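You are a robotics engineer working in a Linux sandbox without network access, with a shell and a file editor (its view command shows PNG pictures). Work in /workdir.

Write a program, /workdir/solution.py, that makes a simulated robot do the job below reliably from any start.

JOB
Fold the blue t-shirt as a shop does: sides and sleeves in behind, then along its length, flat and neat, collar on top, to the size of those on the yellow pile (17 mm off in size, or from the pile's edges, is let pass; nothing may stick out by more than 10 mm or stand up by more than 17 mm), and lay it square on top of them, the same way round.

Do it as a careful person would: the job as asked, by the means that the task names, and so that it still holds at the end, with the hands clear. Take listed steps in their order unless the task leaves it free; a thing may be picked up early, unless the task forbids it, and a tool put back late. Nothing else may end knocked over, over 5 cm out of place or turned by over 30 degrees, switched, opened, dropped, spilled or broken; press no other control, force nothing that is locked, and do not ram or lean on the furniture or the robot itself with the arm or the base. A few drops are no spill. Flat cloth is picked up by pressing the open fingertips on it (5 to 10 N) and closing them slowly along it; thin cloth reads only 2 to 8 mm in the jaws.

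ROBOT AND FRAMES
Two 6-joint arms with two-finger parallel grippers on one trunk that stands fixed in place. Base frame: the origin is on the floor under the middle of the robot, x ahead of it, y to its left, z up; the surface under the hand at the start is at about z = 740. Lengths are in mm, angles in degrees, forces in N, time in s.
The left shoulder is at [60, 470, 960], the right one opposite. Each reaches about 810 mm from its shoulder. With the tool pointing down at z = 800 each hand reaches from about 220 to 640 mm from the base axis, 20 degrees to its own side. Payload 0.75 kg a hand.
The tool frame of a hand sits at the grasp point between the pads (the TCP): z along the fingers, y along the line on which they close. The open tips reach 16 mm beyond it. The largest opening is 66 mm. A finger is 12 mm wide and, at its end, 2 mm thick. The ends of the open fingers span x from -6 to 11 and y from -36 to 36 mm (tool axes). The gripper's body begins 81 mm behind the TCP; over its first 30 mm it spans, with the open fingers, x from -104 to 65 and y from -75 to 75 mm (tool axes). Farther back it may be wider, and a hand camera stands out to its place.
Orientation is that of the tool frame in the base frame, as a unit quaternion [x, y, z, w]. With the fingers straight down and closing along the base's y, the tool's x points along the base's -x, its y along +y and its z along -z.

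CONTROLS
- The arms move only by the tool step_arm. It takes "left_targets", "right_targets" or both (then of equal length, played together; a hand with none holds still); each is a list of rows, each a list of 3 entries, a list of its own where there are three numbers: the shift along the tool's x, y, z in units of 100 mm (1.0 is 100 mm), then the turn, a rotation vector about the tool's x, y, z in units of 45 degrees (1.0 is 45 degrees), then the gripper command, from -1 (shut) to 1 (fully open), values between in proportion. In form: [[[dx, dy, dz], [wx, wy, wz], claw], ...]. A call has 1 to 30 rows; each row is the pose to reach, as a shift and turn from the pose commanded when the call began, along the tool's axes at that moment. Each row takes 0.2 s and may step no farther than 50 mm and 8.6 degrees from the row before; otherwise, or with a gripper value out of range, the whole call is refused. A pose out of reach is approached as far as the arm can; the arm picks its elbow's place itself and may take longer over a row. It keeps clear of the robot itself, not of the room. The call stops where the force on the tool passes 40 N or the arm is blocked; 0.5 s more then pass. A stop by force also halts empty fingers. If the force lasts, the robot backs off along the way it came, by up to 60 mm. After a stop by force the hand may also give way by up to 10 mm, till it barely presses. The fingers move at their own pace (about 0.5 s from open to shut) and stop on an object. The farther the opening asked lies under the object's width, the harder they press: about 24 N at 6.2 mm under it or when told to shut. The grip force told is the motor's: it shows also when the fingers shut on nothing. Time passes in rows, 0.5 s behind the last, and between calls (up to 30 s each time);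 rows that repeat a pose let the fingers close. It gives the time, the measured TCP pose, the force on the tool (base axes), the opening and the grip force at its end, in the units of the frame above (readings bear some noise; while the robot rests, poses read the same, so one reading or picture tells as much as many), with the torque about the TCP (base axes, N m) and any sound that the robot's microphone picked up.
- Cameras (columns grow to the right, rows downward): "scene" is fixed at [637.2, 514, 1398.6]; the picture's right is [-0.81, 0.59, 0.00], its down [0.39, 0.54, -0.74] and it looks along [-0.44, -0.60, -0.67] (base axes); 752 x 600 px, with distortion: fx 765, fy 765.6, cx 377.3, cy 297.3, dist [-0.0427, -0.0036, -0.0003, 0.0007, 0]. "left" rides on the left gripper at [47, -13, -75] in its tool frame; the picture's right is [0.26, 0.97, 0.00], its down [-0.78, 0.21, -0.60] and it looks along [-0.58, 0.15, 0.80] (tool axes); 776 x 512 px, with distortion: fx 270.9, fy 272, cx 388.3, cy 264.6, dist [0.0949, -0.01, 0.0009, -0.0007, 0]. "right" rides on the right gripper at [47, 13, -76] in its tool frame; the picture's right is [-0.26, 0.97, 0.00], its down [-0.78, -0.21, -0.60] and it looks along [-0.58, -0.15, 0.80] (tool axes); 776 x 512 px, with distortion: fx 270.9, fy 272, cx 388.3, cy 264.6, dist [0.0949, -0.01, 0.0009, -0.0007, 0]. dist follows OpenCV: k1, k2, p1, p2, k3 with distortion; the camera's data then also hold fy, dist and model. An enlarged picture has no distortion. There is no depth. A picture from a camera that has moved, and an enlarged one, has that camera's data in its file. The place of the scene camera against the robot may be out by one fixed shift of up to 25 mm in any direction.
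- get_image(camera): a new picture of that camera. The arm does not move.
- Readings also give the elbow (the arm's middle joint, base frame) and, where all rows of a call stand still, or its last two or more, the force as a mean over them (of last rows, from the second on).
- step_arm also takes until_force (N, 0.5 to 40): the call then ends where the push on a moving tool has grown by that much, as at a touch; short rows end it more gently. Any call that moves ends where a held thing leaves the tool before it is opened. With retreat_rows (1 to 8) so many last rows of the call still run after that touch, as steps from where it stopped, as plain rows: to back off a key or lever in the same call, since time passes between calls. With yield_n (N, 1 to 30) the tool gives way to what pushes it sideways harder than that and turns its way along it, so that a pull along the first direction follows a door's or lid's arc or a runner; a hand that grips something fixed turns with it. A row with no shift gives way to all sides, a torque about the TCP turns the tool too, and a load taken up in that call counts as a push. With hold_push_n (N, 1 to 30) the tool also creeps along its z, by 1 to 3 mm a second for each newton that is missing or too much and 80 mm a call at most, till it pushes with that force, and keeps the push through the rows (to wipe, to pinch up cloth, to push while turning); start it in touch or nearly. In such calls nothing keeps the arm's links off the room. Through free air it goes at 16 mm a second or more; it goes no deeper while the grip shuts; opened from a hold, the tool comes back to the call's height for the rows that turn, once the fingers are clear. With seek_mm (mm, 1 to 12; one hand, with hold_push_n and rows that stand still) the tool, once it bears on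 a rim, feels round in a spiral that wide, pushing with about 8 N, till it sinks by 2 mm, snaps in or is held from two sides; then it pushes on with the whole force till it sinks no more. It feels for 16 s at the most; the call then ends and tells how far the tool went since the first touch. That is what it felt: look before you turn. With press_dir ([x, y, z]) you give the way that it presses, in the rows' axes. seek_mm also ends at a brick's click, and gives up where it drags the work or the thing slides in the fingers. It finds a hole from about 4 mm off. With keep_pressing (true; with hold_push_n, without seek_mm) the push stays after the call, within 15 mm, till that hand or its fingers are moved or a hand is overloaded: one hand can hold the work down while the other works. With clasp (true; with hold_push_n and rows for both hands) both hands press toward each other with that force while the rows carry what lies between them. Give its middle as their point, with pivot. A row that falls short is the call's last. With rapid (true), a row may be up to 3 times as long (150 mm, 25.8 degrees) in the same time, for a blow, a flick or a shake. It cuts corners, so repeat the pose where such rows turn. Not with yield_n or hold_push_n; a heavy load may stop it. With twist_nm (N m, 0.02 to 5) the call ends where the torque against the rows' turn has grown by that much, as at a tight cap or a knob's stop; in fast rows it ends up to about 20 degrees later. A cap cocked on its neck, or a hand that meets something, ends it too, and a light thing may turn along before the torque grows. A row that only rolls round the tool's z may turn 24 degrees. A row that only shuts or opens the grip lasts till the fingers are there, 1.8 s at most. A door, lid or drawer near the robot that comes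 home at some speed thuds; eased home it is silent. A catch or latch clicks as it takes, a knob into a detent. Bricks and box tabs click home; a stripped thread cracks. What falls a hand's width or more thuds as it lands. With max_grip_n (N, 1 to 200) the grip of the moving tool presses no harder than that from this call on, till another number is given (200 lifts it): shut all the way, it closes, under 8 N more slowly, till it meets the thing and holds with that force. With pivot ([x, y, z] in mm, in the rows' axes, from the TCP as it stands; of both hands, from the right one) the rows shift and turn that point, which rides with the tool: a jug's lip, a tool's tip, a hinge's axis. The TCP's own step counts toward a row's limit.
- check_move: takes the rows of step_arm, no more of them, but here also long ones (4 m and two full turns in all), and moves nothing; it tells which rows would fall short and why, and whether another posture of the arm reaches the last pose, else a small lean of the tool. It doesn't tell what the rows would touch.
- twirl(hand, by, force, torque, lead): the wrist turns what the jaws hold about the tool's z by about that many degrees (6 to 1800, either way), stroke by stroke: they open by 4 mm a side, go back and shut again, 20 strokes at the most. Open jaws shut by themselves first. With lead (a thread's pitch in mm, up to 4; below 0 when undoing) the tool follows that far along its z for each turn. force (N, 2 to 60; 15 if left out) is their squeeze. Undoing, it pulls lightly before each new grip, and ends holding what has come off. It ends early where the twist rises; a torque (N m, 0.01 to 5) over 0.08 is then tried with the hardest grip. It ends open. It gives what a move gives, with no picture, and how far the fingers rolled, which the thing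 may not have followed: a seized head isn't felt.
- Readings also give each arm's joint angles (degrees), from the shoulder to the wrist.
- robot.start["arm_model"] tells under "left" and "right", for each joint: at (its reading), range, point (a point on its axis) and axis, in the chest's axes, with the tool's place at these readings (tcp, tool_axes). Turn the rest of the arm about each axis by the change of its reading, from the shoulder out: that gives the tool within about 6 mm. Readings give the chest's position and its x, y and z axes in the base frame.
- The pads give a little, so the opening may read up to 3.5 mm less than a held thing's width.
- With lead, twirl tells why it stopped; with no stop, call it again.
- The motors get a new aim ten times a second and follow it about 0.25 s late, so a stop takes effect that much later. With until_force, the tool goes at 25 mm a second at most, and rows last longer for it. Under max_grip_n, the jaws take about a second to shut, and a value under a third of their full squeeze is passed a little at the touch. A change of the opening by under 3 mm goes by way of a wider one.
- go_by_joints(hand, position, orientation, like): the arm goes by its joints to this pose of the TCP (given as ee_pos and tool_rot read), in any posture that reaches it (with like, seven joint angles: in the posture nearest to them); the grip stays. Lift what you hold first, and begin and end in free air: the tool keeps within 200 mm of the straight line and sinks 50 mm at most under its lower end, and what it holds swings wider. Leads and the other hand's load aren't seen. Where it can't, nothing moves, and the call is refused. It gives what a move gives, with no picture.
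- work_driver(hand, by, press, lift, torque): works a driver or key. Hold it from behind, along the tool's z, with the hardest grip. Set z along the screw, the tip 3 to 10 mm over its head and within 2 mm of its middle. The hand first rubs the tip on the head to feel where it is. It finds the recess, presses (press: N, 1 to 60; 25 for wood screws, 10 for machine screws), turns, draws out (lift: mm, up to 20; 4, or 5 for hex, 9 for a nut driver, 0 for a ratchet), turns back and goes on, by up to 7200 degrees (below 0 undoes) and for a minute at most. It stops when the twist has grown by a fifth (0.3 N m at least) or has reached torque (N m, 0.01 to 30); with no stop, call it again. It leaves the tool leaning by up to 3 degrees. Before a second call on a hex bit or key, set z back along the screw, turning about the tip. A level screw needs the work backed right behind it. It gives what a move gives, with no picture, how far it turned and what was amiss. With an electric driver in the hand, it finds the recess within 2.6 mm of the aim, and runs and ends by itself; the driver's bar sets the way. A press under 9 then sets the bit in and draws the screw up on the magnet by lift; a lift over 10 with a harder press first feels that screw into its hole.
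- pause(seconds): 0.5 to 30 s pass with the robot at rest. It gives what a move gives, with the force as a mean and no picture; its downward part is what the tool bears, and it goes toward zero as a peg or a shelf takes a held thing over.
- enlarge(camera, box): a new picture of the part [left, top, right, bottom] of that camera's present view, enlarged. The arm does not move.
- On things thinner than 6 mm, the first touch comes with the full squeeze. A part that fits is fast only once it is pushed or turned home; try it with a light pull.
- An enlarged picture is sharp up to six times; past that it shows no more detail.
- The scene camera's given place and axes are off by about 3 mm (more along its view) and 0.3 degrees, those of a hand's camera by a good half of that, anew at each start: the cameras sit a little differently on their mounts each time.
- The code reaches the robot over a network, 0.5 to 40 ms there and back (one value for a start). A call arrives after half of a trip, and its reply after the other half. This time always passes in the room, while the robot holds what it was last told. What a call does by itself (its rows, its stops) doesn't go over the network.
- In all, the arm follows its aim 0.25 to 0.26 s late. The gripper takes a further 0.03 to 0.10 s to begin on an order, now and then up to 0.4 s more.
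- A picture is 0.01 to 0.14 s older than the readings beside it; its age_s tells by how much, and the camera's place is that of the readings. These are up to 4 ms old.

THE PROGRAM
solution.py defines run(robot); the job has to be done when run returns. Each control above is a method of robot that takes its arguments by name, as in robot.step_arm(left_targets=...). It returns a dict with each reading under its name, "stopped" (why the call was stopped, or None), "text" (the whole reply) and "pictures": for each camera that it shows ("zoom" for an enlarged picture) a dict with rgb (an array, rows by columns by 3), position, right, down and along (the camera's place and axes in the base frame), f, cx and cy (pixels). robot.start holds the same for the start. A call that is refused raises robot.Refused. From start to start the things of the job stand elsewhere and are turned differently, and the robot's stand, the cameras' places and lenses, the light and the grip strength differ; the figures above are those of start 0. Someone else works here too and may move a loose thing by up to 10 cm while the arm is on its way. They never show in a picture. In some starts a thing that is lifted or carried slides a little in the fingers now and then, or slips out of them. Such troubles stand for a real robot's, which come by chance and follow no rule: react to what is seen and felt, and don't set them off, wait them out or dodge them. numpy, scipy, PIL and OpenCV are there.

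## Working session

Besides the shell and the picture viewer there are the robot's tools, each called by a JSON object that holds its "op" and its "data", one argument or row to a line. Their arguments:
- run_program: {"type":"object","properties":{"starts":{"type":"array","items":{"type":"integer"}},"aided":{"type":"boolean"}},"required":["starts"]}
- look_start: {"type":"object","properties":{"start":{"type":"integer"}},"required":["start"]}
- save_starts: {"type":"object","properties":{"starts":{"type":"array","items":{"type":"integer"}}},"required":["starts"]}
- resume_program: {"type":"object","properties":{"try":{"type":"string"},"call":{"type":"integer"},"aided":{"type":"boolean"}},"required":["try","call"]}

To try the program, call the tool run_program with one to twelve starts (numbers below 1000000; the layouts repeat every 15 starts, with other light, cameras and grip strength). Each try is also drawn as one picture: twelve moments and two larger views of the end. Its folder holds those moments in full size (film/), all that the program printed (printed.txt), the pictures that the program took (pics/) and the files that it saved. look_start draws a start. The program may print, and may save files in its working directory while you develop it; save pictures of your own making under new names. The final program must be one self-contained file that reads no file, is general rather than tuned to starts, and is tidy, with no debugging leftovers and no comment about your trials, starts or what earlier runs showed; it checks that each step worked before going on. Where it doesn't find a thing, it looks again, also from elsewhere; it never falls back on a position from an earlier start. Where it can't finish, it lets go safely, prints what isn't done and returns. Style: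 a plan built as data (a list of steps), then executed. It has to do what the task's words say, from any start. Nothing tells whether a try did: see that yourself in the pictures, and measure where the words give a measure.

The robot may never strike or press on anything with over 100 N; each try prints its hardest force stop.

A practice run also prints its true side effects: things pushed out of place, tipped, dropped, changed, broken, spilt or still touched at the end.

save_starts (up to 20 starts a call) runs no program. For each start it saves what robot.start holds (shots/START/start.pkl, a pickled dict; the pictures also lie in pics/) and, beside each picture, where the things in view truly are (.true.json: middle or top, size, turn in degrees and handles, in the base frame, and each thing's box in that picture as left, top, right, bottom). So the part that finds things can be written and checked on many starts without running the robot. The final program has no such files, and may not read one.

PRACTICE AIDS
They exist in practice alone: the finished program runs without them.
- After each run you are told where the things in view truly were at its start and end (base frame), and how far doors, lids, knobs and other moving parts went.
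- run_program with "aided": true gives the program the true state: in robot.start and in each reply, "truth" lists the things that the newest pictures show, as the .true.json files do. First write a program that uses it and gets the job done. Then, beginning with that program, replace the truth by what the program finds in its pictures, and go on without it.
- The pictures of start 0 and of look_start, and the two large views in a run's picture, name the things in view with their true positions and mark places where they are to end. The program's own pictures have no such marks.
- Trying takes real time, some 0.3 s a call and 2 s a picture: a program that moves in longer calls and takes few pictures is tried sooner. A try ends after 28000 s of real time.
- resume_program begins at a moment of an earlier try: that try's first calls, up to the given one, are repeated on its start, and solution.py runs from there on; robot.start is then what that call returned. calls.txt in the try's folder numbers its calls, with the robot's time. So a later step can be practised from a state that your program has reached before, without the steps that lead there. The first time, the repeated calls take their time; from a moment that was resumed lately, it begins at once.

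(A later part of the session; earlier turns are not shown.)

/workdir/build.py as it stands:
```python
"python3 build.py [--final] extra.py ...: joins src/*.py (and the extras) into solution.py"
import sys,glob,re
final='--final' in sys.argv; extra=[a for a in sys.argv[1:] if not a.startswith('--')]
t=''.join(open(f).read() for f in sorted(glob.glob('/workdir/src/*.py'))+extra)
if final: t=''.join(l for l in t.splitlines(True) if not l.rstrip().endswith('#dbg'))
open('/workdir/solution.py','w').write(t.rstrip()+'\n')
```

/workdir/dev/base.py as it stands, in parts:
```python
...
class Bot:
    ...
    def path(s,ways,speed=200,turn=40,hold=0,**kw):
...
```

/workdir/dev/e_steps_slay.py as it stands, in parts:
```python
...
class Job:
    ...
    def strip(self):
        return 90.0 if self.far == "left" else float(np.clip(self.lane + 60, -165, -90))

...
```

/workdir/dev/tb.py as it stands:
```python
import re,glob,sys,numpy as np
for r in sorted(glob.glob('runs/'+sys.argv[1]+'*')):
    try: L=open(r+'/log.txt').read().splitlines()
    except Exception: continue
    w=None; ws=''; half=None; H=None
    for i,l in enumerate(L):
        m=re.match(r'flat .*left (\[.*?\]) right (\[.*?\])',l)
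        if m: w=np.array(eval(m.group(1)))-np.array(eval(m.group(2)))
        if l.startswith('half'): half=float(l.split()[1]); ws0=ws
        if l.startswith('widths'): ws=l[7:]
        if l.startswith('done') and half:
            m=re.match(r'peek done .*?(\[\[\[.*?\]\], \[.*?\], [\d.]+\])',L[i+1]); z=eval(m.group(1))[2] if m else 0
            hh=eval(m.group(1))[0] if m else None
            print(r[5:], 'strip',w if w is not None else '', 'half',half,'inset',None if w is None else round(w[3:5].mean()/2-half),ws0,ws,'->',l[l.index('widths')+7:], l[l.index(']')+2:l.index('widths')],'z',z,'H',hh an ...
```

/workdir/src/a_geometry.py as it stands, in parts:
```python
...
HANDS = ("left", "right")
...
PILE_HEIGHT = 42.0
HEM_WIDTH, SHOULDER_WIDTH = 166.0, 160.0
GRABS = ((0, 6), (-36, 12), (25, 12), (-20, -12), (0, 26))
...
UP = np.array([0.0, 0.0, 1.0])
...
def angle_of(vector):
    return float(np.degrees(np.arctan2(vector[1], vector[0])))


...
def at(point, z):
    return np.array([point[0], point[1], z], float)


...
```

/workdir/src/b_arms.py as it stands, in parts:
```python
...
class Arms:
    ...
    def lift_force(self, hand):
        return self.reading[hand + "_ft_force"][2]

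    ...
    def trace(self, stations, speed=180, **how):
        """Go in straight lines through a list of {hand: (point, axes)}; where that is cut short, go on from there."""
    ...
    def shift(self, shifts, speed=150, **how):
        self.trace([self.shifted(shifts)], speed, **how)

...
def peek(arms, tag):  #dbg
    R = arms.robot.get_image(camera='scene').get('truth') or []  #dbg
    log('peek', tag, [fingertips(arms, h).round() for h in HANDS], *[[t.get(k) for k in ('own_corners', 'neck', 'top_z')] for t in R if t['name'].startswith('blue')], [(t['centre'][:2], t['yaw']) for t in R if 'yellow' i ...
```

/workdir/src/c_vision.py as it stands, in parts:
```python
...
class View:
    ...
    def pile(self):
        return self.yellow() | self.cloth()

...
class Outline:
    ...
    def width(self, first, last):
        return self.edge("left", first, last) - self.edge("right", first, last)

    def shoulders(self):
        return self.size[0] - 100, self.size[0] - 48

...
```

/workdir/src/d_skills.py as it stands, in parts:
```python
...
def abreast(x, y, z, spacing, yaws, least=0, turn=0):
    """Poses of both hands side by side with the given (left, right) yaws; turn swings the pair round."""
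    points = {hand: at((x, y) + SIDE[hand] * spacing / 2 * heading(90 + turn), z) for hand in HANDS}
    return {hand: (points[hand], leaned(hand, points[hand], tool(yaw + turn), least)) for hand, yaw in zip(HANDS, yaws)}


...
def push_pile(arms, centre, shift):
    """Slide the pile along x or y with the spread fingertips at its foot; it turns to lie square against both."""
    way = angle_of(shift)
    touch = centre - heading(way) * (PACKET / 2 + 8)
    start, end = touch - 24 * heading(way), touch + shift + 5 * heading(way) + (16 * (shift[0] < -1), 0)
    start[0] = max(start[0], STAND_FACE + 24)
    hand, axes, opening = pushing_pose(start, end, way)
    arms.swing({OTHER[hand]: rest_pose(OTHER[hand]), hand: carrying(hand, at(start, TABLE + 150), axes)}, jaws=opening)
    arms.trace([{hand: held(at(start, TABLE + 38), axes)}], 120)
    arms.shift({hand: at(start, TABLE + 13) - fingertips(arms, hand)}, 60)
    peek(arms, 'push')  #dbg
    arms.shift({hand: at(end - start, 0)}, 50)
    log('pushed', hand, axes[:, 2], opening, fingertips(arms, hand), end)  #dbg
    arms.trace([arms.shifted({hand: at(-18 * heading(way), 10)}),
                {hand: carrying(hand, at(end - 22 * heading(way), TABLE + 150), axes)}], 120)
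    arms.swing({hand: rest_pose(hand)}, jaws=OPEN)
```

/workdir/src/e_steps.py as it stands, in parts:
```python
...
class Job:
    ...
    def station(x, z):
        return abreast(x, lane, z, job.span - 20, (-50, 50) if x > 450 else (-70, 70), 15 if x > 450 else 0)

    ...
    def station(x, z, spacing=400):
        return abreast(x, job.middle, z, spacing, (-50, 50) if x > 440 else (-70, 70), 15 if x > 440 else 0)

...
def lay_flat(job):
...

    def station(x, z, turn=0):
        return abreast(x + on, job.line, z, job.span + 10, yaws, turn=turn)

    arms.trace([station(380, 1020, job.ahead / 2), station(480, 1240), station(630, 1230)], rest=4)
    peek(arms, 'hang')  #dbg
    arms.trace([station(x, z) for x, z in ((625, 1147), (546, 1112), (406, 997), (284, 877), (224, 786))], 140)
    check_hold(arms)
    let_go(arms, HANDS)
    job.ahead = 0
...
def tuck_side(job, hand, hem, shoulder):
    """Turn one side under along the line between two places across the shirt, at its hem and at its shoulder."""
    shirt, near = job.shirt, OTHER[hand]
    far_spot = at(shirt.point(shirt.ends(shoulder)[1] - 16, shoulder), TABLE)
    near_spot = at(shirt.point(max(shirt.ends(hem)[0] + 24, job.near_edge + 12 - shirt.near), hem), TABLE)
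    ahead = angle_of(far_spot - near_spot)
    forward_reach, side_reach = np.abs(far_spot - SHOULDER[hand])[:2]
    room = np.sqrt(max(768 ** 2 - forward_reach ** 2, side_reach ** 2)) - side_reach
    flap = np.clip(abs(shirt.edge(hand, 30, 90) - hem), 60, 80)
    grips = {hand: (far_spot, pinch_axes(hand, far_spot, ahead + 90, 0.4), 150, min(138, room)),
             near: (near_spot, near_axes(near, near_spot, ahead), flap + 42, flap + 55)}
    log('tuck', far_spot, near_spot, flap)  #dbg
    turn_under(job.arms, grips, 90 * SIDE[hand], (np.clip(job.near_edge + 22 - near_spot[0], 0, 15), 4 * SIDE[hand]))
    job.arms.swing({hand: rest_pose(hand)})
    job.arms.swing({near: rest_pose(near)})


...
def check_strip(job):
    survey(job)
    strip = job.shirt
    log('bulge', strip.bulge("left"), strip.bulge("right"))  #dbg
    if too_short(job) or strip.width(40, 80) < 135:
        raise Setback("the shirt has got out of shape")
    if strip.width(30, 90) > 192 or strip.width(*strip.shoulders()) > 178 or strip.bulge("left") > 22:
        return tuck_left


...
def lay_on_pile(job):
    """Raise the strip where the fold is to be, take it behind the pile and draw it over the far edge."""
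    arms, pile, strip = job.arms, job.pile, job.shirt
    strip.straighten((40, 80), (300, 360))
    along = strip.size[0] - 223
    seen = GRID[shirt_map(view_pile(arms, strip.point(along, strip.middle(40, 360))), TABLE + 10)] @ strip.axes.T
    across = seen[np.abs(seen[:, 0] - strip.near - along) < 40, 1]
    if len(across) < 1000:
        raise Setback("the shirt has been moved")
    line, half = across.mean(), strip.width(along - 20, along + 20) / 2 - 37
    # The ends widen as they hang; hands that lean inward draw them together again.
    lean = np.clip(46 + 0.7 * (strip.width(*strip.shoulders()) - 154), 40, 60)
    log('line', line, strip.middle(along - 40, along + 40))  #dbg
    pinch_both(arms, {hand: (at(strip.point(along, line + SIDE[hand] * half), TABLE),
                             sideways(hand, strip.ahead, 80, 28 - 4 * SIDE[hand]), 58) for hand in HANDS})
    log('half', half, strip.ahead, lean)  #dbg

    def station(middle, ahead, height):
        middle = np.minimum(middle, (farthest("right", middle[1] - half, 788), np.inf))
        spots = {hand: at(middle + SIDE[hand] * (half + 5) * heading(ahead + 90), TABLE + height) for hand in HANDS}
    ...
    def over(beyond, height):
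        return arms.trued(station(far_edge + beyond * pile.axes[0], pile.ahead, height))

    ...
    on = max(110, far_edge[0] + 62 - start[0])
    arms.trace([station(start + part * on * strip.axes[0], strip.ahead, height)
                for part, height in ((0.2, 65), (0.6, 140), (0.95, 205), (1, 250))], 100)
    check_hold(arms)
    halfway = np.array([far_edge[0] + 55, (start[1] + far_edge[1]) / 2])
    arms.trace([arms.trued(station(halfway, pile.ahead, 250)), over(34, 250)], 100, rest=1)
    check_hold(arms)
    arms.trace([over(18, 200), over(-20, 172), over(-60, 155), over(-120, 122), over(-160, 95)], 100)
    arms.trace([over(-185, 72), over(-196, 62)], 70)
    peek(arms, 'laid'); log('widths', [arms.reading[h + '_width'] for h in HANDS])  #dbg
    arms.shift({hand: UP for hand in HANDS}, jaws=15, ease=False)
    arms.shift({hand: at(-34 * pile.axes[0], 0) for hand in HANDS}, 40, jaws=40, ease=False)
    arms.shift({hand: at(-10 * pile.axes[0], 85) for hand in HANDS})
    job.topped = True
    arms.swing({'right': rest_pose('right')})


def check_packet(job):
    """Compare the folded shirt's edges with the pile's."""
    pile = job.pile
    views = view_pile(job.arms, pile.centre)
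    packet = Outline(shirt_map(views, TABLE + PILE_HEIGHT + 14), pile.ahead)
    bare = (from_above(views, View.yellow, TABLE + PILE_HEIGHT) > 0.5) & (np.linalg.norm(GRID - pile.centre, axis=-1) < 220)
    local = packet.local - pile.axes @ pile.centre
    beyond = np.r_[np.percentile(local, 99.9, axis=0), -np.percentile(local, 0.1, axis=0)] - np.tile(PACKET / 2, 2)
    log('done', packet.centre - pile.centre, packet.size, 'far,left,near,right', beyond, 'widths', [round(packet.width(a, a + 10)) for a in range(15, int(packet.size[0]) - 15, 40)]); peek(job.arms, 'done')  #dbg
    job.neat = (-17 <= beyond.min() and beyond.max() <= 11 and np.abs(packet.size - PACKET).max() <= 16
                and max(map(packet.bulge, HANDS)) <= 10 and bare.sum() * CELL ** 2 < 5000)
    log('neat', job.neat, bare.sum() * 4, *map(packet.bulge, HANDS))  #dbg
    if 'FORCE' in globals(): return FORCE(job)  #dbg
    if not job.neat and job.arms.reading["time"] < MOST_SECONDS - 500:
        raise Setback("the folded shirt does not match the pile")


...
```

```bash
cd /workdir && python3 - <<'E'
import sys; sys.path.insert(0,'dev'); from ed import sub
sub('a_geometry.py',("HEM_WIDTH, SHOULDER_WIDTH = 166.0, 160.0","HEM_WIDTH, SHOULDER_WIDTH = 166.0, 172.0"))
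sub('e_steps.py',
("strip.width(*strip.shoulders()) > 178","strip.width(*strip.shoulders()) > 186"),
("lean = np.clip(46 + 0.7 * (strip.width(*strip.shoulders()) - 154), 40, 60)","lean = np.clip(50 + 0.5 * (strip.width(*strip.shoulders()) - 165), 44, 60)"),
("""    def station(x, z, turn=0):
        return abreast(x + on, job.line, z, job.span + 10, yaws, turn=turn)

    arms.trace([station(380, 1020, job.ahead / 2), station(480, 1240), station(630, 1230)], rest=4)
    peek(arms, 'hang')  #dbg
    arms.trace([station(x, z) for x, z in ((625, 1147), (546, 1112), (406, 997), (284, 877), (224, 786))], 140)
""","""    def station(x, z, turn=0):
        y = np.interp(x, (224, 406), (10 if job.ahead else 0, job.line))
        return abreast(x + on, y, z, job.span + 10, yaws, turn=turn)

    arms.trace([station(380, 1020, job.ahead / 2), station(480, 1240), station(630, 1230)], rest=4)
    peek(arms, 'hang')  #dbg
    arms.trace([station(x, z) for x, z in ((625, 1147), (546, 1112), (406, 997), (284, 877), (224, 786))], 140)
"""),
("""    ahead = angle_of(far_spot - near_spot)
""","""    # Farther across, the gripper of the near hand would meet the robot's stand.
    across = 113 + 0.7 * max(0.0, near_spot[0] - 235)
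    near_spot[1] = np.clip(near_spot[1], -across, across)
    ahead = angle_of(far_spot - near_spot)
"""),
("at(-34 * pile.axes[0], 0) for hand","at(-34 * pile.axes[0], 4) for hand"),
("""and max(map(packet.bulge, HANDS)) <= 10 and bare""","""and packet.width(15, 40) >= 156 and max(map(packet.bulge, HANDS)) <= 10 and bare"""),
)
sub('d_skills.py',("""    peek(arms, 'push')  #dbg
""","""    if arms.lift_force(hand) > 8:
        arms.shift({hand: 6 * UP})
    peek(arms, 'push')  #dbg
"""))
E
python3 dev/tb.py 116; python3 dev/tb.py 114; grep -E "^done|^neat|^peek laid|^peek done" runs/11[46]*/log.txt | cut -c1-330
```

```text
116_start111 strip [182 180 180 178 168 165 168 164] half 49.3 inset 37 [6.5, 4.6] [6.5, 4.3] -> [170, 172, 178, 182, 184] [224. 190.] far,left,near,right [ -3.  10.  -5. -10.]  z 819.0 H 86
116_start113 strip [167 169 168 166 164 161 162 162] half 45.9 inset 37 [4.9, 6.5] [4.8, 6.1] -> [118, 170, 170, 170, 174, 120] [243.3 186.5] far,left,near,right [ 8.4  0.   3.7 -3.1]  z 825.0 H 79
116_start116 strip [176 177 177 170 168 164 165 162] half 47.1 inset 37 [6.2, 7.0] [5.3, 6.7] -> [164, 176, 190, 206, 218] [226.5 222.6] far,left,near,right [-8.3  9.4  2.2 20.7]  z 815.0 H 164
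116_start118 strip [163 164 164 158 154 145 141 144] half 40.9 inset 37 [6.6, 4.5] [6.3, 4.2] -> [142, 154, 170, 178, 178] [228. 182.] far,left,near,right [-11.  -6.   7.   0.]  z 828.0 H 112
116_start121 strip [180 176 168 162 154 146 146 131] half 41.0 inset 38 [6.5, 6.8] [6.1, 6.5] -> [140, 168, 170, 180, 162, 132] [234. 190.] far,left,near,right [-16.   10.5  18.  -10. ]  z 824.0 H 116
114_start100 strip [162 165 166 166 162 162 164 166] half 47.4 inset 35 [6.5, 3.6] [5.0, 3.1] -> [180, 192, 206, 218, 224, 180] [237.6 227.9] far,left,near,right [ 7.  24.3 -3.2 14.2]  z 817.0 H 177
114_start104 strip [161 164 166 168 164 163 164 164] half 48.3 inset 35 [5.0, 5.4] [4.8, 4.6] -> [164, 176, 192, 204, 212, 188] [236. 218.] far,left,near,right [ 0.  7.  4. 19.]  z 813.0 H 159
114_start92 strip [158 162 170 174 178 180 186 192] half 42.5 inset 46 [6.3, 8.1] [5.9, 4.8] -> [164, 174, 182, 192, 204, 156] [232.1 207.9] far,left,near,right [-7.1 -3.1  4.8 20.7]  z 823.0 H 102
114_start93 strip [160 164 161 160 162 164 168 174] half 42.6 inset 38 [6.7, 3.1] [6.2, 2.9] -> [154, 174, 184, 196, 202, 146] [234. 206.] far,left,near,right [ 2.4 11.  -4.   5. ]  z 826.0 H 129
114_start94 strip [154 160 164 168 174 176 181 184] half 40.2 inset 45 [6.6, 4.0] [6.2, 3.9] -> [175, 186, 196, 203, 214, 166] [233.3 218.6] far,left,near,right [ 5.6 14.4 -3.2 12.4]  z 824.0 H 112
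runs/114_start100/log.txt:peek laid [array([315., 248., 804.]), array([311., 144., 804.])] [[[489.0, 274.0, 787.0], [476.0, 98.0, 781.0], [477.0, 186.0, 786.0], [442.0, 208.0, 790.0]], [512.0, 209.0, 778.0], 820.0] [([388.0, 190.0], -91.0)]
runs/114_start100/log.txt:done [7.4 4.8] [237.6 227.9] far,left,near,right [ 7.  24.3 -3.2 14.2] widths [180, 192, 206, 218, 224, 180]
runs/114_start100/log.txt:peek done [array([ 314.,  232., 1057.]), array([ 330., -299., 1078.])] [[[489.0, 276.0, 789.0], [477.0, 99.0, 782.0], [474.0, 187.0, 786.0], [429.0, 209.0, 787.0]], [502.0, 218.0, 782.0], 817.0] [([388.0, 190.0], -91.0)]
runs/114_start100/log.txt:neat False 792 1.9 4.4
runs/114_start104/log.txt:peek laid [array([311., 237., 803.]), array([316., 127., 804.])] [[[482.0, 266.0, 790.0], [473.0, 108.0, 791.0], [447.0, 179.0, 787.0], [425.0, 208.0, 796.0]], [500.0, 195.0, 783.0], 825.0] [([394.0, 191.0], -91.0)]
runs/114_start104/log.txt:done [ 0. -6.] [236. 218.] far,left,near,right [ 0.  7.  4. 19.] widths [164, 176, 192, 204, 212, 188]
runs/114_start104/log.txt:peek done [array([ 317.,  221., 1055.]), array([ 330., -298., 1077.])] [[[482.0, 266.0, 790.0], [472.0, 107.0, 791.0], [447.0, 179.0, 787.0], [425.0, 208.0, 796.0]], [498.0, 193.0, 783.0], 813.0] [([394.0, 191.0], -91.0)]
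runs/114_start104/log.txt:neat False 192 3.0 3.3
runs/114_start92/log.txt:peek laid [array([323., 228., 804.]), array([320., 135., 805.])] [[[493.0, 213.0, 789.0], [475.0, 112.0, 790.0], [469.0, 111.0, 793.0], [467.0, 201.0, 794.0]], [517.0, 173.0, 782.0], 822.0] [([399.0, 183.0], -92.0)]
runs/114_start92/log.txt:done [ -5.3 -11.2] [232.1 207.9] far,left,near,right [-7.1 -3.1  4.8 20.7] widths [164, 174, 182, 192, 204, 156]
runs/114_start92/log.txt:peek done [array([ 322.,  218., 1072.]), array([ 330., -298., 1077.])] [[[489.0, 214.0, 794.0], [474.0, 112.0, 791.0], [468.0, 112.0, 794.0], [461.0, 201.0, 796.0]], [508.0, 181.0, 783.0], 823.0] [([399.0, 183.0], -92.0)]
runs/114_start92/log.txt:neat False 468 5.9 1.8
runs/114_start93/log.txt:peek laid [array([329., 213., 802.]), array([325., 121., 801.])] [[[501.0, 263.0, 793.0], [489.0, 133.0, 783.0], [482.0, 125.0, 793.0], [466.0, 182.0, 788.0]], [525.0, 182.0, 779.0], 830.0] [([405.0, 173.0], -90.0)]
runs/114_start93/log.txt:done [5. 2.] [234. 206.] far,left,near,right [ 2.4 11.  -4.   5. ] widths [154, 174, 184, 196, 202, 146]
runs/114_start93/log.txt:peek done [array([ 328.,  212., 1069.]), array([ 332., -299., 1077.])] [[[501.0, 263.0, 793.0], [489.0, 134.0, 783.0], [482.0, 126.0, 793.0], [459.0, 184.0, 789.0]], [518.0, 190.0, 782.0], 826.0] [([405.0, 173.0], -90.0)]
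runs/114_start93/log.txt:neat False 476 2.7 2.3
runs/114_start94/log.txt:peek laid [array([317., 253., 799.]), array([312., 159., 802.])] [[[491.0, 262.0, 790.0], [475.0, 151.0, 787.0], [434.0, 190.0, 803.0], [468.0, 228.0, 794.0]], [507.0, 189.0, 781.0], 826.0] [([394.0, 202.0], -93.0)]
runs/114_start94/log.txt:done [4.7 0.4] [233.3 218.6] far,left,near,right [ 5.6 14.4 -3.2 12.4] widths [175, 186, 196, 203, 214, 166]
runs/114_start94/log.txt:peek done [array([ 318.,  238., 1056.]), array([ 330., -299., 1077.])] [[[491.0, 263.0, 790.0], [475.0, 151.0, 786.0], [434.0, 191.0, 803.0], [467.0, 228.0, 793.0]], [506.0, 192.0, 782.0], 824.0] [([394.0, 202.0], -93.0)]
runs/114_start94/log.txt:neat False 688 1.9 1.5
runs/116_start111/log.txt:peek laid [array([317., 247., 806.]), array([315., 141., 810.])] [[[457.0, 222.0, 788.0], [481.0, 137.0, 787.0], [447.0, 123.0, 800.0], [455.0, 212.0, 796.0]], [495.0, 192.0, 783.0], 825.0] [([390.0, 191.0], -90.0)]
runs/116_start111/log.txt:done [ 1. 11.] [224. 190.] far,left,near,right [ -3.  10.  -5. -10.] widths [170, 172, 178, 182, 184]
runs/116_start111/log.txt:peek done [array([ 315.,  232., 1056.]), array([ 330., -298., 1077.])] [[[459.0, 224.0, 789.0], [479.0, 138.0, 788.0], [446.0, 124.0, 801.0], [454.0, 213.0, 796.0]], [487.0, 196.0, 783.0], 819.0] [([390.0, 191.0], -90.0)]
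runs/116_start111/log.txt:neat True 100 2.3 2.0
runs/116_start113/log.txt:peek laid [array([326., 240., 806.]), array([331., 141., 810.])] [[[492.0, 218.0, 789.0], [467.0, 143.0, 796.0], [472.0, 156.0, 787.0], [463.0, 218.0, 796.0]], [520.0, 178.0, 799.0], 828.0] [([400.0, 195.0], -88.0)]
runs/116_start113/log.txt:done [3.1 1.7] [243.3 186.5] far,left,near,right [ 8.4  0.   3.7 -3.1] widths [118, 170, 170, 170, 174, 120]
runs/116_start113/log.txt:peek done [array([ 330.,  230., 1055.]), array([ 331., -297., 1076.])] [[[490.0, 218.0, 789.0], [457.0, 139.0, 799.0], [462.0, 154.0, 792.0], [460.0, 219.0, 798.0]], [505.0, 175.0, 796.0], 825.0] [([400.0, 195.0], -88.0)]
runs/116_start113/log.txt:neat False 828 1.6 1.9
runs/116_start116/log.txt:peek laid [array([315., 196., 804.]), array([311.,  94., 811.])] [[[489.0, 192.0, 790.0], [465.0, 27.0, 770.0], [438.0, 96.0, 791.0], [436.0, 195.0, 796.0]], [496.0, 153.0, 787.0], 837.0] [([392.0, 143.0], -92.0)]
runs/116_start116/log.txt:done [-4.  -5.8] [226.5 222.6] far,left,near,right [-8.3  9.4  2.2 20.7] widths [164, 176, 190, 206, 218]
runs/116_start116/log.txt:peek done [array([ 316.,  179., 1053.]), array([ 329., -299., 1074.])] [[[487.0, 192.0, 790.0], [467.0, 28.0, 769.0], [436.0, 97.0, 793.0], [435.0, 195.0, 796.0]], [493.0, 153.0, 789.0], 815.0] [([392.0, 143.0], -92.0)]
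runs/116_start116/log.txt:neat False 4 1.5 4.4
runs/116_start118/log.txt:peek laid [array([304., 214., 805.]), array([306., 126., 805.])] [[[456.0, 235.0, 790.0], [471.0, 125.0, 783.0], [454.0, 147.0, 799.0], [447.0, 175.0, 806.0]], [489.0, 160.0, 783.0], 832.0] [([386.0, 178.0], -91.0)]
runs/116_start118/log.txt:done [-9. -3.] [228. 182.] far,left,near,right [-11.  -6.   7.   0.] widths [142, 154, 170, 178, 178]
runs/116_start118/log.txt:peek done [array([ 310.,  208., 1055.]), array([ 331., -298., 1077.])] [[[454.0, 235.0, 788.0], [465.0, 123.0, 783.0], [447.0, 145.0, 801.0], [439.0, 173.0, 808.0]], [475.0, 156.0, 783.0], 828.0] [([386.0, 178.0], -91.0)]
runs/116_start118/log.txt:neat True 1000 4.5 3.0
runs/116_start121/log.txt:peek laid [array([324., 250., 805.]), array([324., 158., 802.])] [[[446.0, 267.0, 802.0], [475.0, 152.0, 790.0], [437.0, 195.0, 790.0], [423.0, 271.0, 804.0]], [498.0, 236.0, 783.0], 825.0] [([402.0, 200.0], -90.0)]
runs/116_start121/log.txt:done [-17.  11.] [234. 190.] far,left,near,right [-16.   10.5  18.  -10. ] widths [140, 168, 170, 180, 162, 132]
runs/116_start121/log.txt:peek done [array([ 326.,  245., 1056.]), array([ 330., -295., 1074.])] [[[437.0, 268.0, 805.0], [475.0, 152.0, 790.0], [435.0, 198.0, 789.0], [417.0, 272.0, 806.0]], [484.0, 236.0, 783.0], 824.0] [([401.0, 200.0], -90.0)]
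runs/116_start121/log.txt:neat False 1044 12.2 4.3
```

```bash
cd /workdir && cat src/c_vision.py | sed -n '150,283p'
```

```text
    """A patch on the table in its own axes: along (away from the robot) and across (to the left)."""

    def __init__(self, mask, ahead=None):
        self.points = GRID[mask]
        self.turn_to(wrap(cv2.minAreaRect(np.float32(self.points))[2], 90) if ahead is None else ahead)

    def turn_to(self, ahead):
        self.ahead, self.axes = ahead, np.array([heading(ahead), heading(ahead + 90)])
        self.local = self.points @ self.axes.T
        low, high = self.local.min(0) - CELL / 2, self.local.max(0) + CELL / 2
        self.near, self.size, self.centre = low[0], high - low, (low + high) / 2 @ self.axes

    def point(self, along, across):
        """In the base frame; along counts from the near end."""
        return np.array([self.near + along, across]) @ self.axes

    def edges(self, first, last):
        """Rows of (along, left edge, right edge)."""
        rows = [(along, self.local[np.abs(self.local[:, 0] - self.near - along) < 2.5, 1])
                for along in np.arange(first, last + 1, 4.0)]
        rows = [(along, row.max(), row.min()) for along, row in rows if len(row)]
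        if not rows:
            raise Setback("the shirt is shorter than it should be")
        return np.array(rows)

    def edge(self, hand, first, last):
        return float(np.median(self.edges(first, last)[:, 1 + HANDS.index(hand)]))

    def middle(self, first, last):
        return (self.edge("left", first, last) + self.edge("right", first, last)) / 2

    def width(self, first, last):
        return self.edge("left", first, last) - self.edge("right", first, last)

    def shoulders(self):
        return self.size[0] - 100, self.size[0] - 48

    def bulge(self, hand):
        """How far one long edge sticks out beyond its general line."""
        rows = self.edges(6, self.size[0] - 20)
        along, edge = rows[:, 0], SIDE[hand] * rows[:, 1 + HANDS.index(hand)]
        line = stats.theilslopes(edge, along)
        return float((edge - line[0] * along).max() - np.median(edge - line[0] * along))

    def ends(self, across):
        """Where a lengthwise line enters and leaves the outline."""
        along = self.local[np.abs(self.local[:, 1] - across) < 3, 0] - self.near
        if not len(along):
            raise Setback("the shirt is narrower than it should be")
        return along.min(), along.max()

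    def collar(self, near):
        """Across, the middle of the two points of the collar, between which the far end dips."""
        across = np.arange(self.local[:, 1].min() + 4, self.local[:, 1].max() - 4, CELL)
        far = ndimage.gaussian_filter1d([float(self.ends(each)[1]) for each in across], 1.5)
        score = sum(weight * np.interp(across + side * offset, across, far)
                    for side in (-1, 1) for offset, weight in ((0, -0.25), (22, -0.25), (48, 1), (68, -0.5)))
        return across[np.where(np.abs(across - near) < 55, score, -np.inf).argmax()]

    def straighten(self, near, far):
        """Turn the axes to the line through the middles of two stretches."""
        for _ in range(2):
            self.turn_to(self.ahead + angle_of((np.mean(far) - np.mean(near), self.middle(*far) - self.middle(*near))))
        return self.ahead


def pile_outline(views, topped=False):
    """The yellow pile, with the blue shirt if that lies on top."""
    layer, height = (View.pile, 1.1) if topped else (View.yellow, 0.5)
    mask = from_above(views, layer, TABLE + height * PILE_HEIGHT) > 0.5
    mask = largest(ndimage.binary_closing(mask, iterations=3), 3000)
    return None if mask is None else Outline(mask)


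def outermost(points, direction, depth=6):
    """The tip of an outline in a direction."""
    reach = points @ direction
    middle = points[reach > reach.max() - depth].mean(0)
    return middle + (reach.max() - middle @ direction) * direction


def sharpest_tip(points, right):
    """The sharpest corner of a spread outline that is within reach, if there is one."""
    tips = [tip for tip in cv2.convexHull(np.float32(points))[:, 0]
            if length(tip - points.mean(0)) > 170 and 245 < tip[0] < 600 and max(right + 40, -380) < tip[1] < 70]
    return min(tips, key=lambda tip: (np.linalg.norm(points - tip, axis=1) < 60).sum(), default=None)


def right_bound(views, start):
    """The y at which the bare table ends, going right from start."""
    warmth = from_above(views, lambda view: view.red - view.blue, TABLE + 15)
    bright = from_above(views, lambda view: view.green, TABLE + 15)
    table = np.nanmedian(warmth[bright > np.nanpercentile(bright, 70)])
    things = ndimage.binary_opening(warmth > table + 0.33, iterations=2) & (GRID[..., 0] > 250) & (GRID[..., 0] < 610)
    ys = np.r_[GRID[0, 0, 1], GRID[0, things.sum(0) > 4, 1]]
    return ys[ys < start].max()


def table_edges(views, pile):
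    """The x of the table's near edge and the y of its left edge: where the brightness steps most."""
    bright = np.nan_to_num(from_above(views, lambda view: view.green, TABLE))
    xs, ys = GRID[:, 0, 0], GRID[0, :, 1]
    rise = np.median(ndimage.gaussian_filter1d(bright, 2, 0, order=1)[:, np.abs(ys + 50) < 250], axis=1)
    fall = np.median(ndimage.gaussian_filter1d(bright, 2, 1, order=1)[np.abs(xs - 450) < 190], axis=0)
    beyond = ys > min(pile.points[:, 1].max() + 6, ys[-2])
    return xs[rise[xs < 320].argmax()], ys[beyond][fall[beyond].argmin()]


def print_area(views, mask):
    """Square millimetres of the shirt that are not blue: its front bears a print by the hem."""
    inside = ndimage.binary_erosion(cv2.fillConvexPoly(np.zeros(mask.shape, np.uint8),
                                                       cv2.convexHull(cv2.findNonZero(np.uint8(mask))), 1), iterations=2)
    orange = from_above(views, View.orange, TABLE + 6) > 0.5
    return (inside & orange & ndimage.binary_dilation(mask, iterations=12)).sum() * CELL ** 2


def hanging_cloth(views, holder):
    """Points under the holding hand that are cloth in all the views."""
    across, down = np.arange(-130, 131, 4.0), np.arange(-600, -100, 4.0)
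    points = holder + np.stack(np.meshgrid(across, across, down, indexing="ij"), -1).reshape(-1, 3)
    points = points[points[:, 2] > TABLE + 40]
    for view in views:
        value, shown = view.sample(view.cloth(), points)
        points = points[shown & (value > 0.5)]
    return points


def lowest(points, floor=TABLE):
    points = points[points[:, 2] >= floor]
    if len(points) < 30:
        raise Setback("no cloth is seen hanging from the hand")
    bottom = np.sort(points[:, 2])[3]
    return at(np.median(points[points[:, 2] < bottom + 13], axis=0), bottom)
```

```bash
cd /workdir && python3 - <<'E'
import sys; sys.path.insert(0,'dev'); from ed import sub
sub('e_steps.py',("packet.width(15, 40) >= 156","packet.width(15, 40) >= 159"),
("along = strip.size[0] - 223","along = strip.size[0] - 220"),
("over(-185, 72), over(-196, 62)","over(-183, 72), over(-193, 62)"))
E
cat > dev/x3.py <<'E'
SETBACKS = 2
T_MAX = dict(lay_by_diagonal=230, take_hem=300, tuck_right=340, tuck_left=380)
E
python3 build.py dev/x3.py; python3 dev/mock.py 2>&1 | tail -8
```

```text
done [3.1 1.3] [242.8 215.8] far,left,near,right [ 5.7 14.   1.  10.5] widths [84, 184, 193, 200, 206, 98]
neat False 84 0 0
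===== put_pile_back call 129 t 270.2
pushed left [ 0.   0.2 -1. ] 66.0 [394.  164.8 759. ] [394.  164.8]
pile (array([394. , 260.8]), -12.2, array([209.1, 178.4]))
===== end call 138 t 289.5
Not done: the folded shirt lies on the pile, but does not match its edges.
289.59999999999985 138
```

{"op": "run_program", "data": {
  "starts": [122,125,127,129,131,132],
  "aided": true
}}

```text
start 122: the program ran to its end; ended at 258 s after 186 calls; force stops 0; side effects: tee pile was pushed out of place; boat tee is still touched; picture: runs/117_start122/film.png
truly, at the start (base frame, mm): blue t-shirt middle [495.0, -80.0, 768.0], its own corners (two of the hem, then the upper outer ends) [[566.0, -112.0, 742.0], [470.0, -114.0, 741.0], [529.0, 0.0, 741.0], [532.0, -46.0, 776.0]], the middle of its top edge [519.0, -42.0, 769.0], 22% lying open; folded yellow t-shirt middle [524.0, 155.0, 771.0], turned -79.0 degrees; folded yellow t-shirt middle [534.0, 167.0, 750.0], turned -82.0 degrees
truly, at the end (base frame, mm): blue t-shirt middle [484.0, -1.0, 1163.0], its own corners (two of the hem, then the upper outer ends) [[495.0, 132.0, 1174.0], [462.0, 4.0, 979.0], [472.0, -221.0, 1194.0], [449.0, 176.0, 1246.0]], the middle of its top edge [538.0, -21.0, 1128.0], 24% lying open; light switch rocker middle [783.0, 120.0, 1193.0], turned to 7.0 degrees (shut -7.0, open 7.0)
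truly, parts that move: door lever turns from 0 (shut) to 40 (open) degrees: -0 at the start, -0 to -0 on the way, -0 at the end; brown carton left wall turns from 90 (shut) to 0 (open) degrees: 2 at the start, 2 to 2 on the way, 2 at the end; brown carton left top flap turns from 90 (shut) to 0 (open) degrees: 0 at the start, 0 to 0 on the way, 0 at the end; brown carton left bottom flap turns from 90 (shut) to 0 (open) degrees: 0 at the start, 0 to 0 on the way, 0 at the end; brown carton front top flap turns from 90 (shut) to 0 (open) degrees: 0 at the start, 0 to 0 on the way, 0 at the end; brown carton front bottom flap turns from 90 (shut) to 0 (open) degrees: 0 at the start, 0 to 0 on the way, 0 at the end; light switch rocker turns from -7 (shut) to 7 (open) degrees: 7 at the start, 7 to 7 on the way, 7 at the end
Could not hold it by both hem corners: the robot refused a move: it found no way there; nothing moved.

start 125: the program ran to its end; ended at 265 s after 180 calls; force stops 0; side effects: tee pile was pushed out of place; boat tee is still touched; picture: runs/117_start125/film.png
truly, at the start (base frame, mm): blue t-shirt middle [418.0, -138.0, 768.0], its own corners (two of the hem, then the upper outer ends) [[481.0, -182.0, 742.0], [386.0, -167.0, 741.0], [466.0, -66.0, 741.0], [460.0, -111.0, 776.0]], the middle of its top edge [448.0, -105.0, 769.0], 22% lying open; folded yellow t-shirt middle [433.0, 138.0, 771.0], turned -85.0 degrees; folded yellow t-shirt middle [445.0, 145.0, 750.0], turned -88.0 degrees; red tape gun middle [539.0, -506.0, 769.0], turned 10.0 degrees
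truly, at the end (base frame, mm): blue t-shirt middle [481.0, -65.0, 1094.0], its own corners (two of the hem, then the upper outer ends) [[490.0, 134.0, 1209.0], [438.0, -33.0, 1006.0], [469.0, -259.0, 1175.0], [500.0, 27.0, 907.0]], the middle of its top edge [478.0, -199.0, 1020.0], 23% lying open; light switch rocker middle [734.0, 70.0, 1193.0], turned to 7.0 degrees (shut -7.0, open 7.0); folded yellow t-shirt middle [436.0, 208.0, 771.0], turned -86.0 degrees
truly, parts that move: door lever turns from 0 (shut) to 40 (open) degrees: -0 at the start, -0 to -0 on the way, -0 at the end; light switch rocker turns from -7 (shut) to 7 (open) degrees: 7 at the start, 7 to 7 on the way, 7 at the end; brown carton left top flap turns from 90 (shut) to 0 (open) degrees: 0 at the start, 0 to 0 on the way, 0 at the end; brown carton left wall turns from 90 (shut) to 0 (open) degrees: 2 at the start, 2 to 2 on the way, 2 at the end; brown carton left bottom flap turns from 90 (shut) to 0 (open) degrees: 0 at the start, 0 to 0 on the way, 0 at the end; brown carton front top flap turns from 90 (shut) to 0 (open) degrees: 0 at the start, 0 to 0 on the way, 0 at the end; brown carton front bottom flap turns from 90 (shut) to 0 (open) degrees: 0 at the start, 0 to 0 on the way, 0 at the end

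start 127: the program ran to its end; ended at 318 s after 232 calls; force stops 0; side effects: boat tee is still touched; picture: runs/117_start127/film.png
truly, at the start (base frame, mm): blue t-shirt middle [423.0, 50.0, 768.0], its own corners (two of the hem, then the upper outer ends) [[493.0, 16.0, 742.0], [396.0, 16.0, 741.0], [459.0, 129.0, 741.0], [460.0, 83.0, 777.0]], the middle of its top edge [447.0, 87.0, 769.0], 22% lying open; folded yellow t-shirt middle [399.0, 338.0, 771.0], turned -90.0 degrees; folded yellow t-shirt middle [409.0, 341.0, 750.0], turned -93.0 degrees; red tape gun middle [539.0, -306.0, 769.0], turned 10.0 degrees; light switch rocker middle [734.0, 270.0, 1193.0], turned to 7.0 degrees (shut -7.0, open 7.0); brown carton left wall middle [345.0, -455.0, 749.0], turned to 2.0 degrees (shut 90.0, open 0.0); brown carton left top flap middle [435.0, -455.0, 749.0], turned to 0.0 degrees (shut 90.0, open 0.0); brown carton left bottom flap middle [255.0, -455.0, 749.0], turned to 0.0 degrees (shut 90.0, open 0.0)
truly, at the end (base frame, mm): blue t-shirt middle [485.0, 21.0, 1110.0], its own corners (two of the hem, then the upper outer ends) [[459.0, 196.0, 1174.0], [466.0, 43.0, 978.0], [456.0, -198.0, 1200.0], [498.0, 167.0, 961.0]], the middle of its top edge [499.0, -85.0, 1018.0], 20% lying open; light switch rocker middle [734.0, 270.0, 1193.0], turned to 7.0 degrees (shut -7.0, open 7.0)
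truly, parts that move: light switch rocker turns from -7 (shut) to 7 (open) degrees: 7 at the start, 7 to 7 on the way, 7 at the end; brown carton left wall turns from 90 (shut) to 0 (open) degrees: 2 at the start, 2 to 2 on the way, 2 at the end; brown carton left top flap turns from 90 (shut) to 0 (open) degrees: 0 at the start, 0 to 0 on the way, 0 at the end; brown carton left bottom flap turns from 90 (shut) to 0 (open) degrees: 0 at the start, 0 to 0 on the way, 0 at the end; brown carton front bottom flap turns from 90 (shut) to 0 (open) degrees: 0 at the start, 0 to 0 on the way, 0 at the end; brown carton front top flap turns from 90 (shut) to 0 (open) degrees: 0 at the start, 0 to 0 on the way, 0 at the end; brown carton back top flap turns from 90 (shut) to 0 (open) degrees: 0 at the start, 0 to 0 on the way, 0 at the end; brown carton back wall turns from 90 (shut) to 0 (open) degrees: 178 at the start, 178 to 178 on the way, 178 at the end
Could not fold the right side and sleeve in behind: the shirt is narrower than it should be.
Could not hold it by both hem corners: the hem does not lie spread out.

start 129: the program ran to its end; ended at 404 s after 267 calls; force stops 0; side effects: tee pile was pushed out of place; boat tee is still touched; picture: runs/117_start129/film.png
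truly, at the start (base frame, mm): blue t-shirt middle [388.0, 42.0, 768.0], its own corners (two of the hem, then the upper outer ends) [[415.0, -31.0, 742.0], [346.0, 36.0, 741.0], [470.0, 73.0, 741.0], [438.0, 39.0, 777.0]], the middle of its top edge [432.0, 51.0, 769.0], 22% lying open; folded yellow t-shirt middle [423.0, 313.0, 771.0], turned -88.0 degrees; red tape gun middle [539.0, -306.0, 769.0], turned 10.0 degrees; folded yellow t-shirt middle [433.0, 318.0, 750.0], turned -90.0 degrees
truly, at the end (base frame, mm): blue t-shirt middle [482.0, 5.0, 1087.0], its own corners (two of the hem, then the upper outer ends) [[468.0, -191.0, 1203.0], [492.0, -112.0, 982.0], [494.0, 196.0, 1110.0], [469.0, -43.0, 904.0]], the middle of its top edge [495.0, 154.0, 1064.0], 23% lying open; light switch rocker middle [734.0, 270.0, 1193.0], turned to 7.0 degrees (shut -7.0, open 7.0)
truly, parts that move: brown carton left wall turns from 90 (shut) to 0 (open) degrees: 2 at the start, 2 to 2 on the way, 2 at the end; brown carton left bottom flap turns from 90 (shut) to 0 (open) degrees: 0 at the start, 0 to 0 on the way, 0 at the end; brown carton left top flap turns from 90 (shut) to 0 (open) degrees: 0 at the start, 0 to 0 on the way, 0 at the end; brown carton front bottom flap turns from 90 (shut) to 0 (open) degrees: 0 at the start, 0 to 0 on the way, 0 at the end; brown carton front top flap turns from 90 (shut) to 0 (open) degrees: 0 at the start, 0 to 0 on the way, 0 at the end; brown carton back top flap turns from 90 (shut) to 0 (open) degrees: 0 at the start, 0 to 0 on the way, 0 at the end; brown carton back wall turns from 90 (shut) to 0 (open) degrees: 178 at the start, 178 to 178 on the way, 178 at the end; light switch rocker turns from -7 (shut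) to 7 (open) degrees: 7 at the start, 7 to 7 on the way, 7 at the end
Could not check that it lies square on the pile: the folded shirt does not match the pile.

start 131: the program ran to its end; ended at 442 s after 304 calls; force stops 0; side effects: tee pile was pushed out of place; boat tee is still touched; picture: runs/117_start131/film.png
truly, at the start (base frame, mm): blue t-shirt middle [532.0, -141.0, 768.0], its own corners (two of the hem, then the upper outer ends) [[594.0, -188.0, 742.0], [500.0, -169.0, 741.0], [583.0, -71.0, 741.0], [575.0, -116.0, 776.0]], the middle of its top edge [563.0, -110.0, 769.0], 22% lying open; folded yellow t-shirt middle [426.0, 100.0, 771.0], turned -81.0 degrees; folded yellow t-shirt middle [438.0, 111.0, 750.0], turned -84.0 degrees
truly, at the end (base frame, mm): blue t-shirt middle [477.0, -52.0, 1099.0], its own corners (two of the hem, then the upper outer ends) [[431.0, -200.0, 961.0], [482.0, -242.0, 1212.0], [547.0, -63.0, 992.0], [460.0, 24.0, 1036.0]], the middle of its top edge [486.0, 119.0, 1142.0], 24% lying open
truly, parts that move: brown carton left bottom flap turns from 90 (shut) to 0 (open) degrees: 0 at the start, 0 to 0 on the way, 0 at the end; brown carton left wall turns from 90 (shut) to 0 (open) degrees: 2 at the start, 2 to 2 on the way, 2 at the end; light switch rocker turns from -7 (shut) to 7 (open) degrees: 7 at the start, 7 to 7 on the way, 7 at the end; brown carton left top flap turns from 90 (shut) to 0 (open) degrees: 0 at the start, 0 to 0 on the way, 0 at the end; brown carton front top flap turns from 90 (shut) to 0 (open) degrees: 0 at the start, 0 to 0 on the way, 0 at the end; brown carton front bottom flap turns from 90 (shut) to 0 (open) degrees: 0 at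 the start, 0 to 0 on the way, 0 at the end; door lever turns from 0 (shut) to 40 (open) degrees: -0 at the start, -0 to -0 on the way, -0 at the end
Could not check that it lies square on the pile: the folded shirt does not match the pile.

start 132: the program ran to its end; ended at 447 s after 311 calls; force stops 1, the hardest at 40 N; side effects: tee pile was pushed out of place; boat tee is still touched; picture: runs/117_start132/film.png
truly, at the start (base frame, mm): blue t-shirt middle [380.0, 63.0, 768.0], its own corners (two of the hem, then the upper outer ends) [[443.0, 17.0, 742.0], [348.0, 35.0, 741.0], [430.0, 134.0, 741.0], [422.0, 89.0, 777.0]], the middle of its top edge [411.0, 95.0, 769.0], 22% lying open; folded yellow t-shirt middle [410.0, 312.0, 771.0], turned -83.0 degrees; folded yellow t-shirt middle [422.0, 321.0, 750.0], turned -85.0 degrees
truly, at the end (base frame, mm): blue t-shirt middle [490.0, -19.0, 1090.0], its own corners (two of the hem, then the upper outer ends) [[471.0, -215.0, 1176.0], [431.0, -87.0, 982.0], [482.0, 180.0, 1175.0], [488.0, -122.0, 910.0]], the middle of its top edge [486.0, 114.0, 1030.0], 23% lying open
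truly, parts that move: brown carton left wall turns from 90 (shut) to 0 (open) degrees: 2 at the start, 2 to 2 on the way, 2 at the end; brown carton left bottom flap turns from 90 (shut) to 0 (open) degrees: 0 at the start, 0 to 0 on the way, 0 at the end; brown carton left top flap turns from 90 (shut) to 0 (open) degrees: 0 at the start, 0 to 0 on the way, 0 at the end; brown carton front bottom flap turns from 90 (shut) to 0 (open) degrees: 0 at the start, 0 to 0 on the way, 0 at the end; brown carton front top flap turns from 90 (shut) to 0 (open) degrees: 0 at the start, 0 to 0 on the way, 0 at the end; brown carton back top flap turns from 90 (shut) to 0 (open) degrees: 0 at the start, 0 to 0 on the way, 0 at the end; brown carton back wall turns from 90 (shut) to 0 (open) degrees: 178 at the start, 178 to 178 on the way, 178 at the end; light switch rocker turns from -7 (shut) to 7 (open) degrees: 7 at the start, 7 to 7 on the way, 7 at the end
Could not bring the pile within reach of both hands: a move was stopped.
Could not check that it lies square on the pile: the folded shirt does not match the pile.
```

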